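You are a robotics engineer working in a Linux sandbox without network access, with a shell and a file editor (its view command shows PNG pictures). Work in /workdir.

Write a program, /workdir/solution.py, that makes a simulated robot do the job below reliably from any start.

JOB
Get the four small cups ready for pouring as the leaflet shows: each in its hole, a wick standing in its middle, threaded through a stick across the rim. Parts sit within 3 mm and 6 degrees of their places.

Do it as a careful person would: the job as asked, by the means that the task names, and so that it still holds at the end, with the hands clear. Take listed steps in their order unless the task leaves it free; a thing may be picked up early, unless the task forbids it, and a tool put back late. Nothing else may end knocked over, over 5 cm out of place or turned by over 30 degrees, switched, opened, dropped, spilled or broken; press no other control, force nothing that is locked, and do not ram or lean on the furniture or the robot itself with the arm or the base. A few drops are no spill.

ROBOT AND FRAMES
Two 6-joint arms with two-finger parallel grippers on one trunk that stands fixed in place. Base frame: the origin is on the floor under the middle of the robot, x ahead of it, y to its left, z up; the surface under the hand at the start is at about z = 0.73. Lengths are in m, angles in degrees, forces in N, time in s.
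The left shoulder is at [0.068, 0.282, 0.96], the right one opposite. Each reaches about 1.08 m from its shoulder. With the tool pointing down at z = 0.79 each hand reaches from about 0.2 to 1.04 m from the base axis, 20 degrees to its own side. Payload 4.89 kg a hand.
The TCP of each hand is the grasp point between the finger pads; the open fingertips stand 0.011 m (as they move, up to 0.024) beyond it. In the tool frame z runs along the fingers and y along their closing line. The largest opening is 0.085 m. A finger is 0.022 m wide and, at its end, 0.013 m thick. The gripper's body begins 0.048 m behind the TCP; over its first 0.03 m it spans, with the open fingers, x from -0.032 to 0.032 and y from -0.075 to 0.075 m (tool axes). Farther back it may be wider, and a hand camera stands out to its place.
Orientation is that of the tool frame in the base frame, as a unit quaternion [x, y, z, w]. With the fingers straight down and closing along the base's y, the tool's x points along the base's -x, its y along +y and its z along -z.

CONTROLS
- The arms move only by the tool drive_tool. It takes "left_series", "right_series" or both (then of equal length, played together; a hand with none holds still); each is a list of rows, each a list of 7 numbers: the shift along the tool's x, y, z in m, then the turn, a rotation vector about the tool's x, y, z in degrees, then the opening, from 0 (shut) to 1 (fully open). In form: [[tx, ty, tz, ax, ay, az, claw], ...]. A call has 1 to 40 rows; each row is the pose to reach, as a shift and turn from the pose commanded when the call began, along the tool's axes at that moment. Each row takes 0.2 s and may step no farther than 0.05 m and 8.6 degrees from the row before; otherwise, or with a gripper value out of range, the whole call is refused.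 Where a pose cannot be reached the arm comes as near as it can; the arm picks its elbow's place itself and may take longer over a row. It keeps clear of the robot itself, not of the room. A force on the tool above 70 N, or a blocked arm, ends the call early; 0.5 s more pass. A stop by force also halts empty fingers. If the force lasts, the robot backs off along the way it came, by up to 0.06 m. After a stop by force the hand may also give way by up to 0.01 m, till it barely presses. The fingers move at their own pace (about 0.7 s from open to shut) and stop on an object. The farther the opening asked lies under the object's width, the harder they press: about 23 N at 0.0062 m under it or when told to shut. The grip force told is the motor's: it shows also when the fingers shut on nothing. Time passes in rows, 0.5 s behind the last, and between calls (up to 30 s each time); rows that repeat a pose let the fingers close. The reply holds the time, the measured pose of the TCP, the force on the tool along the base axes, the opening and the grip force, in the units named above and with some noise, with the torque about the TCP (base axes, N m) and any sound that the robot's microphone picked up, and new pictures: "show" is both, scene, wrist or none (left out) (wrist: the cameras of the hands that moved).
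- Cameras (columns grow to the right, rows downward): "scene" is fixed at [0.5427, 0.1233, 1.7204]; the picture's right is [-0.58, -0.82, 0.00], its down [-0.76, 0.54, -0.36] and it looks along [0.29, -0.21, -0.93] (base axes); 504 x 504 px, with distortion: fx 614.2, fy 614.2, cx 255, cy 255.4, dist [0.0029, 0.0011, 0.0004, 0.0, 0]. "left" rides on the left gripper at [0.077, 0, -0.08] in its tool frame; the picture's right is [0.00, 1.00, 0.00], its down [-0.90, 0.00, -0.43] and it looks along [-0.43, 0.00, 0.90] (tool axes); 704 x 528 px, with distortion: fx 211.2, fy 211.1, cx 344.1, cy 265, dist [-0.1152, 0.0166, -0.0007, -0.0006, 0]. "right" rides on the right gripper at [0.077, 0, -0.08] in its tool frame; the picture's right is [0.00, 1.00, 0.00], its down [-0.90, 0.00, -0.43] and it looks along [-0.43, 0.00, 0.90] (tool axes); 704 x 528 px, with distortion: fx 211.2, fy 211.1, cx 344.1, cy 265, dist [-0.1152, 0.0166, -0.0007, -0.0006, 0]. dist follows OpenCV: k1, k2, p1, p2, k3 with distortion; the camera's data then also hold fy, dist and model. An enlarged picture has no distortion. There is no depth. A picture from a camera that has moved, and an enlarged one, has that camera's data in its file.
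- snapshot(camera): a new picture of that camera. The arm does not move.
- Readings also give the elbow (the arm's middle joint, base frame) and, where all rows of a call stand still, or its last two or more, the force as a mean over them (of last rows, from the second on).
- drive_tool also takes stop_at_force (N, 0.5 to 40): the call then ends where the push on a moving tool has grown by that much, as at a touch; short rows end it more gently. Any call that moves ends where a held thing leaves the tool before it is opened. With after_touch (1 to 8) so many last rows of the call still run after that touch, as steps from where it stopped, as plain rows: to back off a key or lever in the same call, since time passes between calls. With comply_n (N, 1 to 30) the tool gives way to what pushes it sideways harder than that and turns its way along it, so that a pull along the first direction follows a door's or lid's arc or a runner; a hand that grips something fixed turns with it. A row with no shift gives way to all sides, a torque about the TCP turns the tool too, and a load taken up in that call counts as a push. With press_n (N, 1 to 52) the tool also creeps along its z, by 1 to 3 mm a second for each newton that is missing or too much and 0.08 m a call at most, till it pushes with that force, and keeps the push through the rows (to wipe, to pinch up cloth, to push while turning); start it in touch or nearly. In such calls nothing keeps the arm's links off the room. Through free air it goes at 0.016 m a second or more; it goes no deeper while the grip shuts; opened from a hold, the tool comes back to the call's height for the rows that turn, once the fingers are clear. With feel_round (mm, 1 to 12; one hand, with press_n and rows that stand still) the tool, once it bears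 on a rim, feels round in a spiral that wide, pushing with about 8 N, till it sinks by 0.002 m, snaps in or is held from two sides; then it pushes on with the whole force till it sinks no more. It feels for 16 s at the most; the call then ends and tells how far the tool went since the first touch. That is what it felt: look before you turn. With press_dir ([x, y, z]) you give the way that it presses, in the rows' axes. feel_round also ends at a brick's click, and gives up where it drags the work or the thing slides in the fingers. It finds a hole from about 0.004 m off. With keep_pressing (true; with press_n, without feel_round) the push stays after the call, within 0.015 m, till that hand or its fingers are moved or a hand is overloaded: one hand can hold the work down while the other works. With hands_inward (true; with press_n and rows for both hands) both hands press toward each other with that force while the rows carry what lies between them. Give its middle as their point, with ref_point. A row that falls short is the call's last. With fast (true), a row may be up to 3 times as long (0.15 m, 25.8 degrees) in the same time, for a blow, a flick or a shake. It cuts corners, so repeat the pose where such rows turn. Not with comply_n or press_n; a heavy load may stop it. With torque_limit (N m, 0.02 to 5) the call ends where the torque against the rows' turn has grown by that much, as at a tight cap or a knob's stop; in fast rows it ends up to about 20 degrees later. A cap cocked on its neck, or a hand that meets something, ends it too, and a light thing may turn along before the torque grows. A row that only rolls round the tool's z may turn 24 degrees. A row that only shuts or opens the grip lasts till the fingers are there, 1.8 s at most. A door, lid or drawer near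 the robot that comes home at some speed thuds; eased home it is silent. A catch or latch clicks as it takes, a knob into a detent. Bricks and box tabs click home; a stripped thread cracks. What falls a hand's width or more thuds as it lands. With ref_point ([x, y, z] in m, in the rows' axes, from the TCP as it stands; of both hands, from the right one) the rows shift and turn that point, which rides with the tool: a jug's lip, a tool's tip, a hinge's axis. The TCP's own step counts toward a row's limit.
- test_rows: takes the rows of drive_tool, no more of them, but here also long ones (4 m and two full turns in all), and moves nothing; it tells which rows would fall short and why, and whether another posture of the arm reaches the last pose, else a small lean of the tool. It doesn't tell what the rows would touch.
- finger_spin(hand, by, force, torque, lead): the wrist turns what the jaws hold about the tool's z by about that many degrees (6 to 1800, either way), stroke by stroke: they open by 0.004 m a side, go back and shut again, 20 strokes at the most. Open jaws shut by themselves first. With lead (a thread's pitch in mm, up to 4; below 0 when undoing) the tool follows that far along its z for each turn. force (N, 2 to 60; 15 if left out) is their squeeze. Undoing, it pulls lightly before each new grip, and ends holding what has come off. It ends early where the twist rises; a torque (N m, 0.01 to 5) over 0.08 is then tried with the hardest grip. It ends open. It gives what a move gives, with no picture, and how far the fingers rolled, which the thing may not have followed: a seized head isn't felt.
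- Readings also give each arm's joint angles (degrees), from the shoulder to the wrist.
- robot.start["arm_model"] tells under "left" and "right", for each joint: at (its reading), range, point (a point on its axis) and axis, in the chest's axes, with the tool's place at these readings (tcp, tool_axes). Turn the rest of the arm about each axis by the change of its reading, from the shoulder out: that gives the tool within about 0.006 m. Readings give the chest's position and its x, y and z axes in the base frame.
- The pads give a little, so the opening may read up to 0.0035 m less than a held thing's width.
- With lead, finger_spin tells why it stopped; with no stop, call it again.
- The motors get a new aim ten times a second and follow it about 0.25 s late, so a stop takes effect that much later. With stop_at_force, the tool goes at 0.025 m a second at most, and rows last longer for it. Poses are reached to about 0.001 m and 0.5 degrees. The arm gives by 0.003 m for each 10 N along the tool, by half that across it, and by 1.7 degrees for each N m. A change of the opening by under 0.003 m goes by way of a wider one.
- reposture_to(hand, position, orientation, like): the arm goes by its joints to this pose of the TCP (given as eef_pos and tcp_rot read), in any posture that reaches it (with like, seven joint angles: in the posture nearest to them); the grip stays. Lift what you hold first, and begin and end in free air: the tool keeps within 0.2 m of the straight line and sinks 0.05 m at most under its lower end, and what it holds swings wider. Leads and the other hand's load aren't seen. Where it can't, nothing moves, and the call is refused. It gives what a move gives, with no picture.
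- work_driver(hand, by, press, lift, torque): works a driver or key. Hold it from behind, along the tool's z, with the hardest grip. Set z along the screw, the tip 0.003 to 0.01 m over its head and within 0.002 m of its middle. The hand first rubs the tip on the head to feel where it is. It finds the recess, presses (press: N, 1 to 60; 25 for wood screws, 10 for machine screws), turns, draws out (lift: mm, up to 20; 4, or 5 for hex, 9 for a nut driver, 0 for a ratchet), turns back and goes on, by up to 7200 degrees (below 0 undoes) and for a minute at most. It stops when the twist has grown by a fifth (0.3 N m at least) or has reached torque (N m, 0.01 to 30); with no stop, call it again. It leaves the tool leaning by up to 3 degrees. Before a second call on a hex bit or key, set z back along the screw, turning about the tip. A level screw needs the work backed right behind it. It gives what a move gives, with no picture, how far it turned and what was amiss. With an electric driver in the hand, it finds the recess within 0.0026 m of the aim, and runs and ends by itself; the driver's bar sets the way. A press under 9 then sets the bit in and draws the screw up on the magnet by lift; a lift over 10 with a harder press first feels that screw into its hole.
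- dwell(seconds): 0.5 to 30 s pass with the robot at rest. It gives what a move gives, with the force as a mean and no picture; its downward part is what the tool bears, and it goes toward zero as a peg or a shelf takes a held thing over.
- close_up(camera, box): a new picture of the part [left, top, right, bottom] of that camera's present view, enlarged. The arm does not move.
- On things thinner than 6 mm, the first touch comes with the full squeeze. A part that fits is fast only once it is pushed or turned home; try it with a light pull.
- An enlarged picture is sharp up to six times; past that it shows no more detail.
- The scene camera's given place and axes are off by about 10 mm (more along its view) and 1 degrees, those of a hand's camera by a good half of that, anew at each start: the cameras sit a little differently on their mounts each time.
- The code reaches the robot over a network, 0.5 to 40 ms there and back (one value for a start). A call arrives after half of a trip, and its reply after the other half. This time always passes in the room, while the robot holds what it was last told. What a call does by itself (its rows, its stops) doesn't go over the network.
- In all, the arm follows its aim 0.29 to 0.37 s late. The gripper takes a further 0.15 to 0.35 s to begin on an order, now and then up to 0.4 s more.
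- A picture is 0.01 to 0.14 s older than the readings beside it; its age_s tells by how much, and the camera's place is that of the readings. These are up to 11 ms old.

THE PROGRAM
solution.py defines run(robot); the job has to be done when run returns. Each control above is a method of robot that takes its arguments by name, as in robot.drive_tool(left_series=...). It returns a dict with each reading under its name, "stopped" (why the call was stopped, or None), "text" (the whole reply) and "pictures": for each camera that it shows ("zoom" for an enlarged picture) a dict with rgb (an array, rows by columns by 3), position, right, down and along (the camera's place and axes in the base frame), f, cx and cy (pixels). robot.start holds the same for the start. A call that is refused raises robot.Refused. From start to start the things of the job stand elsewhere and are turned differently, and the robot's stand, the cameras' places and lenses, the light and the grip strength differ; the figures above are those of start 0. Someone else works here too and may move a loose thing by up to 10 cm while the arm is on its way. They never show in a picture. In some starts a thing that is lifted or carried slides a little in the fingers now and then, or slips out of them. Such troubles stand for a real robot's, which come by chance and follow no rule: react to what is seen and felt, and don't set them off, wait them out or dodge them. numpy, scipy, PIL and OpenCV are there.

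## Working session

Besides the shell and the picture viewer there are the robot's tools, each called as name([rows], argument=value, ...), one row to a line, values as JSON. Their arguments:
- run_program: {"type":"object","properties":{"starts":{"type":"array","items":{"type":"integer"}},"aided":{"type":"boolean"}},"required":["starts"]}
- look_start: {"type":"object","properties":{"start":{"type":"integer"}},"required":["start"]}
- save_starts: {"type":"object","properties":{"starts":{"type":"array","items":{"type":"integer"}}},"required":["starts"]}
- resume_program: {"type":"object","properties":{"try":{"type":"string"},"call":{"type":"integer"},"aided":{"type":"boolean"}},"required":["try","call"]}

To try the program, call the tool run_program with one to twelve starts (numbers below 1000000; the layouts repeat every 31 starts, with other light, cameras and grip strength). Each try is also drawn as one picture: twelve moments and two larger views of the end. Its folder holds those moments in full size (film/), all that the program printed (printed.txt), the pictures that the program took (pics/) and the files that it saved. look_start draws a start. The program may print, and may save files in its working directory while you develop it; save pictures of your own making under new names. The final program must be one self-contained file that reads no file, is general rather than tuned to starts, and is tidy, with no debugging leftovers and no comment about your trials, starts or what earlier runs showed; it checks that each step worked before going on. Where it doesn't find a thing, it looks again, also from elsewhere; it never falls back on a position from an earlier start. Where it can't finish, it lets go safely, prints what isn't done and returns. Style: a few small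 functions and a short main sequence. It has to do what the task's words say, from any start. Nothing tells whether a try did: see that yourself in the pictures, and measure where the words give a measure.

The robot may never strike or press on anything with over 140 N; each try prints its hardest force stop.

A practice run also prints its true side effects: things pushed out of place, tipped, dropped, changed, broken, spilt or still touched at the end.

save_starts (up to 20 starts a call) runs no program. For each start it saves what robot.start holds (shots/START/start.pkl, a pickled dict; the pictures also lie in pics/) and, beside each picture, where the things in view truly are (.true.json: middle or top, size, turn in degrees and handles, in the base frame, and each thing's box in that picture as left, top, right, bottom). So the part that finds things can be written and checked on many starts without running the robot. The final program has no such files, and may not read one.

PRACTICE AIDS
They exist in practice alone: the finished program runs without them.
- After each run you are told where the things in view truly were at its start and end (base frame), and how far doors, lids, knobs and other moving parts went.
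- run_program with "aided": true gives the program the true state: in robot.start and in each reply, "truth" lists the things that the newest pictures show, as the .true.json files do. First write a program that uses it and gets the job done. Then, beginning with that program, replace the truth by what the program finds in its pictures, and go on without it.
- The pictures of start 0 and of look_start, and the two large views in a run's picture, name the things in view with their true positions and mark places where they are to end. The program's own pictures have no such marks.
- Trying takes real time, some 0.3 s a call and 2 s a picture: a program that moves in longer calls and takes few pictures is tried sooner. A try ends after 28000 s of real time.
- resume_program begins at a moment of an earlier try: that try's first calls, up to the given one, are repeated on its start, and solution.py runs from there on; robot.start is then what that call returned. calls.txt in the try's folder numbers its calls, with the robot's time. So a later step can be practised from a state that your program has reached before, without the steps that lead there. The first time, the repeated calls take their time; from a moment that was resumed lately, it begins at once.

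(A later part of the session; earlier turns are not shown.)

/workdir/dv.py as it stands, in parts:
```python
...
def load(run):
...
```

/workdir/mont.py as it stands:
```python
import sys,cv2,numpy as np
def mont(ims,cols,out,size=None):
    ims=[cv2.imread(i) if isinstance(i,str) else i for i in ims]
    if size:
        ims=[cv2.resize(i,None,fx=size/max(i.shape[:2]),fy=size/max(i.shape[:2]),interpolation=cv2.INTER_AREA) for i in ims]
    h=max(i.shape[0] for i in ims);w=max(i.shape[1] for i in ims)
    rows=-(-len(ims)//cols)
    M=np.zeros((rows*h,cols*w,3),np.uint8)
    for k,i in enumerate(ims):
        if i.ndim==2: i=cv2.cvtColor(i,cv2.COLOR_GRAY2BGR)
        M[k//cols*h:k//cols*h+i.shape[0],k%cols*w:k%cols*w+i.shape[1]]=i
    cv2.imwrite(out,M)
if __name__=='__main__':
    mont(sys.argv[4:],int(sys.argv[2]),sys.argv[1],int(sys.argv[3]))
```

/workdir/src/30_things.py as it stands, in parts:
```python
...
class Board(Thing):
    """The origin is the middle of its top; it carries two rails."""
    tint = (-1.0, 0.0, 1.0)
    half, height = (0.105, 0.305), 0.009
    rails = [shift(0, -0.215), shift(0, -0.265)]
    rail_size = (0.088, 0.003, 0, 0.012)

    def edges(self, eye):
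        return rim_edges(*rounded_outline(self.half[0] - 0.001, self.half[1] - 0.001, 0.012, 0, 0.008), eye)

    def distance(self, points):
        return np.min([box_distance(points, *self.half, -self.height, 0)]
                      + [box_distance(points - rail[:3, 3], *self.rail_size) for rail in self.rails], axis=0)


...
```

View /workdir/v/a.png

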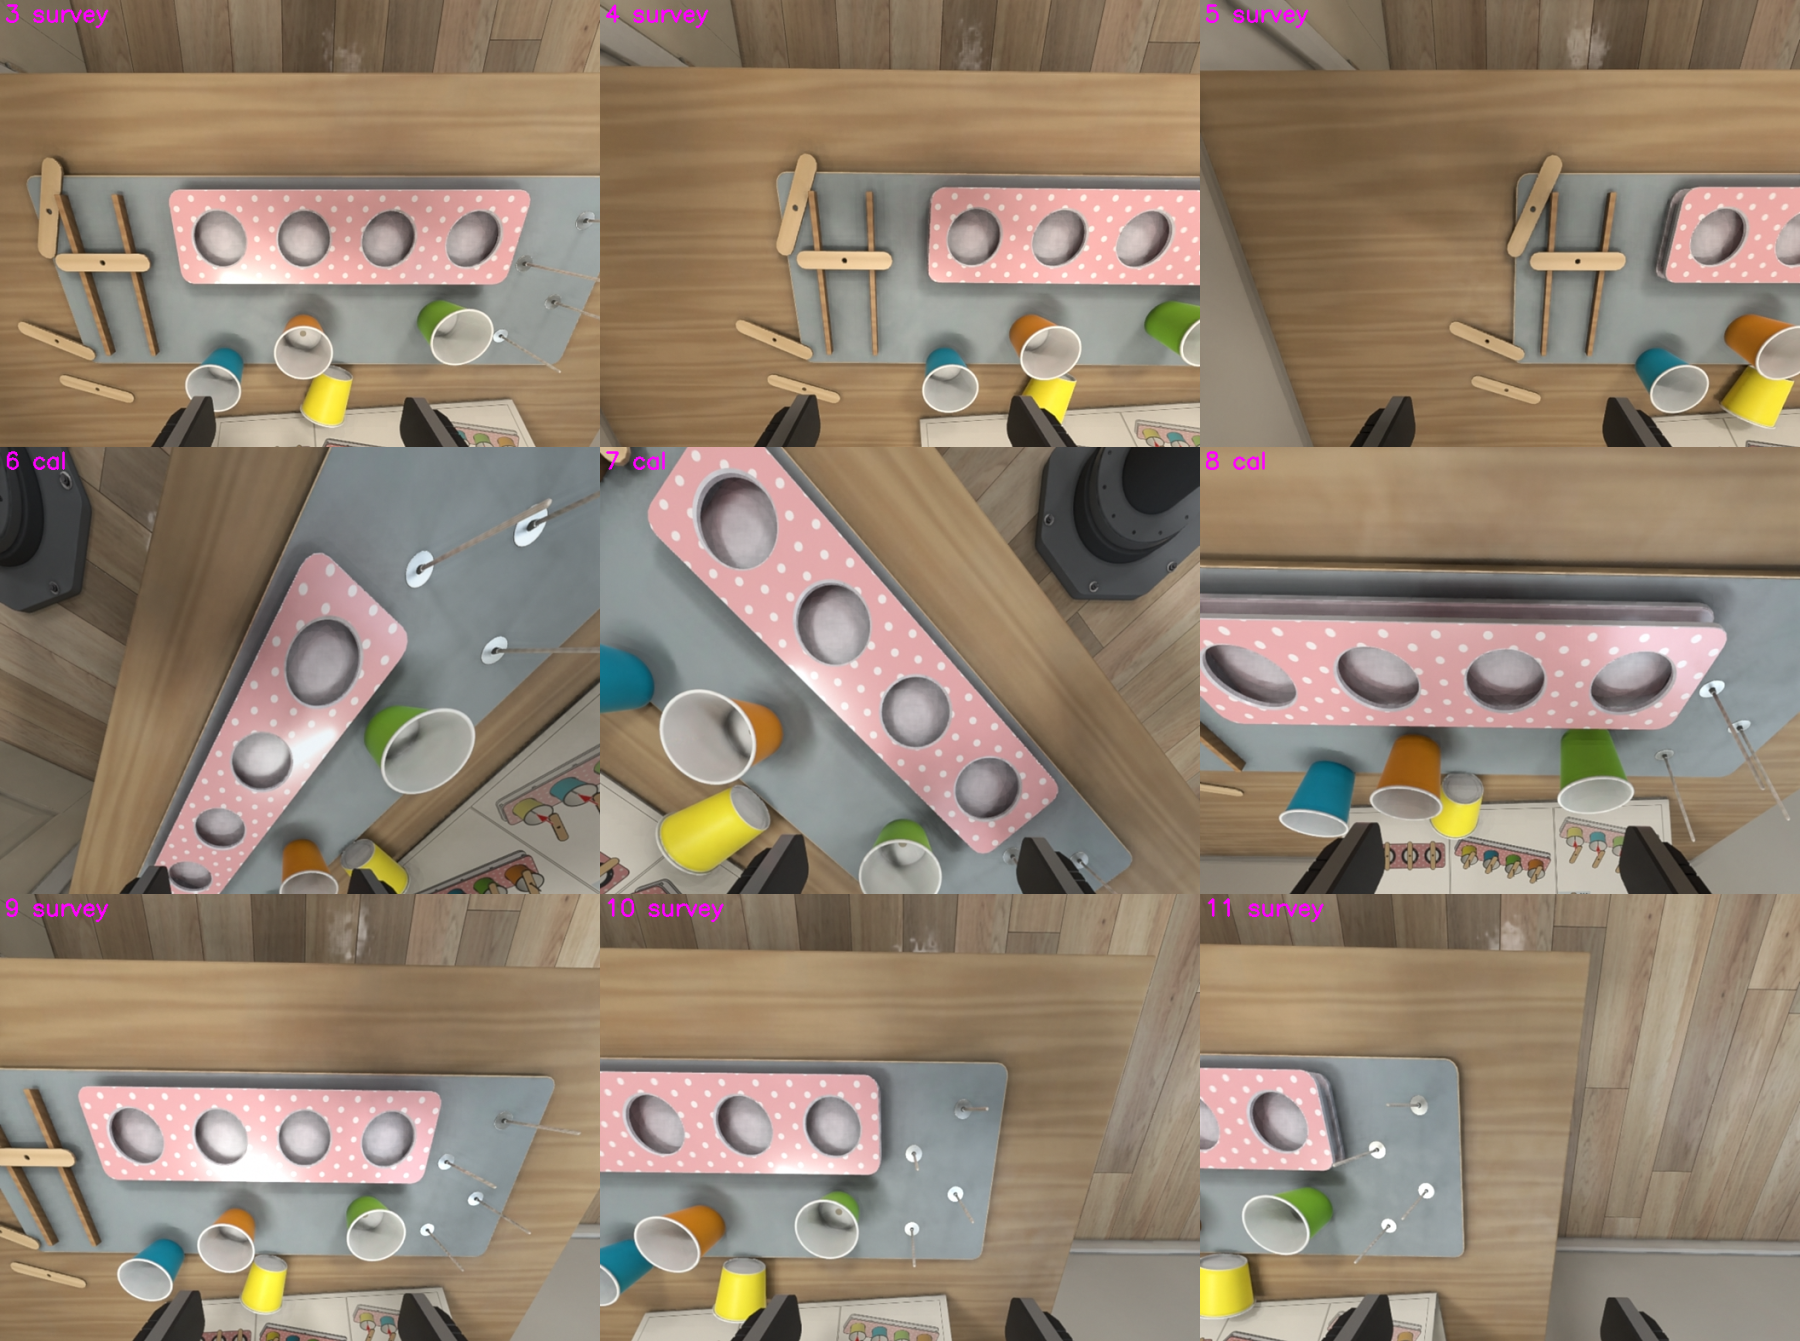

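View /workdir/start0/pics/000_scene.png

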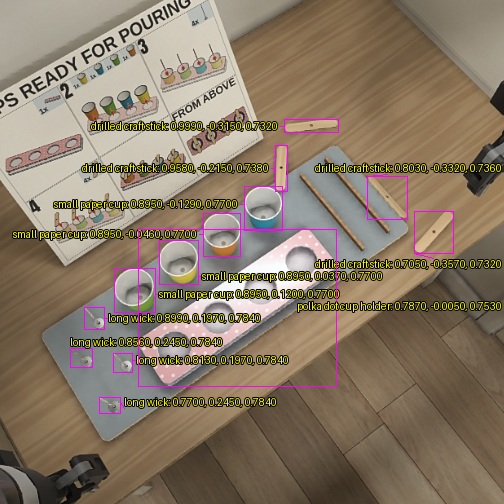

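```bash
cd /workdir && sed -i 's/rails = \[shift(0, -0.215), shift(0, -0.265)\]/rails = [shift(0, -0.213), shift(0, -0.267)]/' src/30_things.py && cat > t2.py <<'E'
from dv import *
import json
from PIL import Image
# colour statistics from the scene pictures + start hand pictures
out={}
for i in range(0,40):
  for c in ['scene']:
    im=np.array(Image.open(f'shots/{i}/pics/000_{c}.png').convert('RGB')).astype(np.float32)
    S=pickle.load(open(f'shots/{i}/start.pkl','rb'));im=S['pictures'][c]['rgb'].astype(np.float32)
    hsv=cv2.cvtColor(im/255,cv2.COLOR_RGB2HSV)
    T=json.load(open(f'shots/{i}/pics/000_{c}.true.json'))['things']
    row=[]
    for t in T:
        if 'paper cup' in t['name']:
            l,tp,r,b=t['box'];h=hsv[max(tp,0):b,max(l,0):r].reshape(-1,3);k=np.argsort(-h[:,1]*(h[:,2]>0.2))[:60]
            row.append(np.median(h[k],0))
    l,tp,r,b=[t for t in T if 'board' in t['name']][0]['box'];h=hsv[max(tp,0):b,max(l,0):r].reshape(-1,3)
    wood=h[(h[:,0]>22)&(h[:,0]<45)&(h[:,1]>.25)];brd=im[max(tp,0):b,max(l,0):r].reshape(-1,3)[h[:,1]<.25]
    m=np.median(brd,0)
    print(i,' '.join('%3.0f/%.2f'%tuple(x[:2]) for x in sorted(row,key=lambda x:x[0])),'wood',np.median(wood,0),'board',m/m[1],m[1])
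E
python3 t2.py
```

```text
Traceback (most recent call last):
  File "/workdir/t2.py", line 17, in <module>
    l,tp,r,b=[t for t in T if 'board' in t['name']][0]['box'];h=hsv[max(tp,0):b,max(l,0):r].reshape(-1,3)
             ~~~~~~~~~~~~~~~~~~~~~~~~~~~~~~~~~~~~~~^^^
IndexError: list index out of range
```

```bash
cd /workdir && sed -i "s/if 'board' in t\['name'\]\]\[0\]\['box'\]/if 'holder' in t['name']][0]['box'];l-=20;tp-=20;r+=20;b+=20/" t2.py && python3 t2.py
```

```text
0  30/0.75  51/0.69  84/0.61 191/0.70 wood [32.63  0.35  0.58] board [0.99 1.   0.99] 153.0
1  33/0.84  52/0.70  85/0.64 192/0.75 wood [33.75  0.33  0.56] board [0.94 1.   1.03] 144.0
2  33/0.87  50/0.68  81/0.57 187/0.76 wood [34.    0.37  0.62] board [0.98 1.   0.96] 157.0
3  29/0.74  48/0.70  81/0.61 190/0.71 wood [32.14  0.36  0.63] board [1.   1.   0.98] 161.0
4  32/0.85  32/0.90  53/0.78 190/0.82 wood [33.08  0.39  0.76] board [0.99 1.   0.95] 174.0
5  32/0.77  50/0.58  84/0.49 191/0.74 wood [33.1   0.33  0.61] board [0.96 1.   0.99] 166.0
6  29/0.80  51/0.75  83/0.63 194/0.81 wood [31.2   0.35  0.27] board [0.97 1.   1.01] 69.0
7  28/0.59  52/0.54  85/0.47 191/0.62 wood [32.31  0.35  0.6 ] board [0.98 1.   0.99] 145.0
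8  28/0.69  48/0.64  82/0.57 189/0.67 wood [32.9   0.4   0.59] board [0.99 1.   0.94] 138.0
9  32/0.75  50/0.49  83/0.43 194/0.62 wood [33.04  0.34  0.75] board [0.97 1.   0.99] 187.0
10  27/0.72  44/0.69  75/0.63 189/0.50 wood [28.09  0.43  0.78] board [1.04 1.   0.95] 189.0
11  30/0.80  50/0.74  84/0.66 189/0.73 wood [33.46  0.39  0.51] board [0.98 1.   0.95] 128.0
12  31/0.88  51/0.81  78/0.67 191/0.71 wood [30.    0.4   0.48] board [1.01 1.   0.96] 124.0
13  29/0.63  49/0.57  85/0.50 191/0.59 wood [30.86  0.37  0.73] board [1.   1.   0.98] 174.0
14  28/0.69  51/0.78  79/0.56 190/0.79 wood [31.76  0.37  0.68] board [0.99 1.   0.98] 161.0
15  32/0.84  51/0.73  80/0.62 191/0.69 wood [32.54  0.36  0.62] board [0.98 1.   0.97] 157.0
16  28/0.73  48/0.65  81/0.54 191/0.72 wood [28.93  0.4   0.48] board [1.02 1.   0.98] 117.0
17  29/0.63  53/0.80  84/0.55 192/0.63 wood [32.    0.35  0.65] board [0.99 1.   0.99] 155.0
18  28/0.78  48/0.80  81/0.66 190/0.66 wood [32.31  0.39  0.61] board [1.01 1.   0.95] 161.0
19  29/0.70  49/0.62  83/0.52 191/0.81 wood [32.73  0.35  0.66] board [0.98 1.   0.98] 173.0
20  32/0.74  54/0.63  89/0.50 190/0.75 wood [34.58  0.37  0.53] board [0.96 1.   0.96] 138.0
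21  30/0.73  50/0.70  84/0.67 192/0.62 wood [33.    0.37  0.55] board [0.97 1.   0.99] 138.0
22  25/0.54  48/0.57  83/0.55 195/0.39 wood [30.    0.38  0.75] board [1.03 1.   0.98] 173.0
23  29/0.63  52/0.55  87/0.48 198/0.68 wood [28.    0.29  0.62] board [0.97 1.   1.07] 150.0
24  30/0.75  49/0.69  83/0.61 190/0.68 wood [30.83  0.4   0.65] board [1.02 1.   0.95] 151.0
25  30/0.79  49/0.72  82/0.60 192/0.72 wood [30.    0.38  0.61] board [1.01 1.   0.98] 150.0
26  29/0.74  49/0.78  81/0.62 191/0.58 wood [30.86  0.41  0.65] board [1.02 1.   0.95] 169.0
27  33/0.84  47/0.69  80/0.63 188/0.55 wood [32.88  0.39  0.65] board [0.99 1.   0.96] 170.0
28  27/0.61  46/0.52  77/0.43 190/0.77 wood [29.52  0.41  0.57] board [1.04 1.   0.95] 132.0
29  29/0.77  48/0.75  80/0.72 188/0.82 wood [31.48  0.43  0.53] board [1.02 1.   0.93] 123.0
30  30/0.69  54/0.61  90/0.50 195/0.70 wood [33.19  0.28  0.61] board [0.97 1.   1.01] 163.0
31  28/0.64  51/0.66  85/0.62 193/0.51 wood [32.17  0.36  0.67] board [0.99 1.   0.99] 171.0
32  32/0.80  51/0.64  88/0.54 195/0.76 wood [28.24  0.29  0.64] board [0.98 1.   1.04] 171.0
33  33/0.84  49/0.72  82/0.64 189/0.75 wood [30.94  0.36  0.65] board [1.01 1.   0.99] 172.0
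34  26/0.49  48/0.45  84/0.41 194/0.59 wood [27.78  0.35  0.58] board [1.   1.   1.04] 134.0
35  26/0.59  50/0.57  88/0.52 198/0.61 wood [30.7   0.29  0.57] board [0.97 1.   1.06] 157.0
36  28/0.69  45/0.47  74/0.40 189/0.62 wood [30.    0.36  0.72] board [1.02 1.   0.98] 175.0
37  27/0.74  47/0.72  76/0.61 190/0.63 wood [30.    0.4   0.66] board [1.03 1.   0.95] 147.0
38  31/0.71  51/0.64  83/0.56 187/0.67 wood [35.49  0.37  0.7 ] board [0.98 1.   0.94] 178.0Traceback (most recent call last):
  File "/workdir/t2.py", line 17, in <module>
    l,tp,r,b=[t for t in T if 'holder' in t['name']][0]['box'];l-=20;tp-=20;r+=20;b+=20;h=hsv[max(tp,0):b,max(l,0):r].reshape(-1,3)
             ~~~~~~~~~~~~~~~~~~~~~~~~~~~~~~~~~~~~~~~^^^
IndexError: list index out of range
```

```bash
cd /workdir && cat > t3.py <<'E'
from dv import *
ims=[]
for run,ks in(('007_start0',(3,8)),('007_start6',(3,8)),('007_start10',(3,8)),('007_start17',(3,8))):
    hands,V,T=load(run)
    for k in ks:
        hsv=cv2.cvtColor(V[k].image,cv2.COLOR_RGB2HSV)
        s=cv2.applyColorMap(np.clip(hsv[...,1]*255,0,255).astype(np.uint8),cv2.COLORMAP_TURBO)
        ims+= [V[k].rgb[:,:,::-1],s]
        for n,(a,b) in dict(o=(20,38),y=(41,62),g=(68,110),b=(175,210)).items():
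            m=(hsv[...,0]>a)&(hsv[...,0]<b)&(hsv[...,1]>(0.66 if n=='o' else .45))&(hsv[...,2]>.15)
            if m.sum()>50: print(n,m.sum(),np.percentile(hsv[m][:,0],[10,50,90]),np.percentile(hsv[m][:,1],[10,50,90]),end=' | ')
        print()
mont(ims,4,'v/a.png',450)
E
python3 t3.py
```

```text
o 273 [27.24 27.64 28.22] [0.68 0.74 0.76] | y 741 [44.59 46.75 47.71] [0.49 0.67 0.73] | g 1239 [77.47 79.45 81.36] [0.56 0.69 0.72] | b 638 [189.32 190.05 190.67] [0.51 0.65 0.71] | 
o 3509 [29.69 30.42 31.24] [0.78 0.89 0.93] | y 3715 [49.07 50.07 53.22] [0.63 0.81 0.82] | g 3739 [81.81 83.08 85.21] [0.63 0.76 0.78] | b 4050 [189.07 189.97 190.6 ] [0.67 0.83 0.88] | 
o 220 [29.34 29.84 30.44] [0.67 0.72 0.74] | y 868 [54.36 55.17 56.02] [0.53 0.69 0.72] | g 1191 [86.45 87.61 91.33] [0.54 0.65 0.68] | b 926 [192.95 193.73 195.41] [0.57 0.78 0.83] | 
o 3450 [27.95 29.17 30.33] [0.77 0.89 0.93] | y 3162 [49.45 51.41 52.59] [0.64 0.8  0.82] | g 3622 [79.17 80.8  83.61] [0.64 0.75 0.78] | b 3407 [191.55 193.1  194.07] [0.68 0.86 0.92] | 
o 265 [28.3  28.98 29.54] [0.67 0.72 0.75] | y 659 [47.62 49.04 49.86] [0.51 0.66 0.7 ] | g 1134 [80.35 82.47 85.24] [0.55 0.66 0.69] | b 603 [191.67 192.21 192.97] [0.52 0.65 0.72] | 
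o 3355 [28.97 29.6  30.57] [0.76 0.85 0.89] | y 3500 [48.29 49.41 51.79] [0.63 0.78 0.79] | g 3493 [81.04 82.04 84.34] [0.61 0.73 0.75] | b 3941 [191.51 192.08 192.81] [0.64 0.8  0.83] | 
o 265 [29.01 29.61 29.95] [0.68 0.73 0.76] | y 2535 [50.9 53.3 55.5] [0.63 0.75 0.8 ] | g 1051 [80.19 82.1  84.55] [0.55 0.66 0.69] | b 810 [188.85 189.48 189.95] [0.56 0.74 0.79] | 
o 3555 [30.58 32.02 33.12] [0.76 0.86 0.89] | y 1984 [52.68 55.   55.99] [0.56 0.73 0.77] | g 3740 [82.01 83.04 86.02] [0.6  0.72 0.74] | b 3555 [190.16 191.13 191.81] [0.66 0.84 0.88] | 
```

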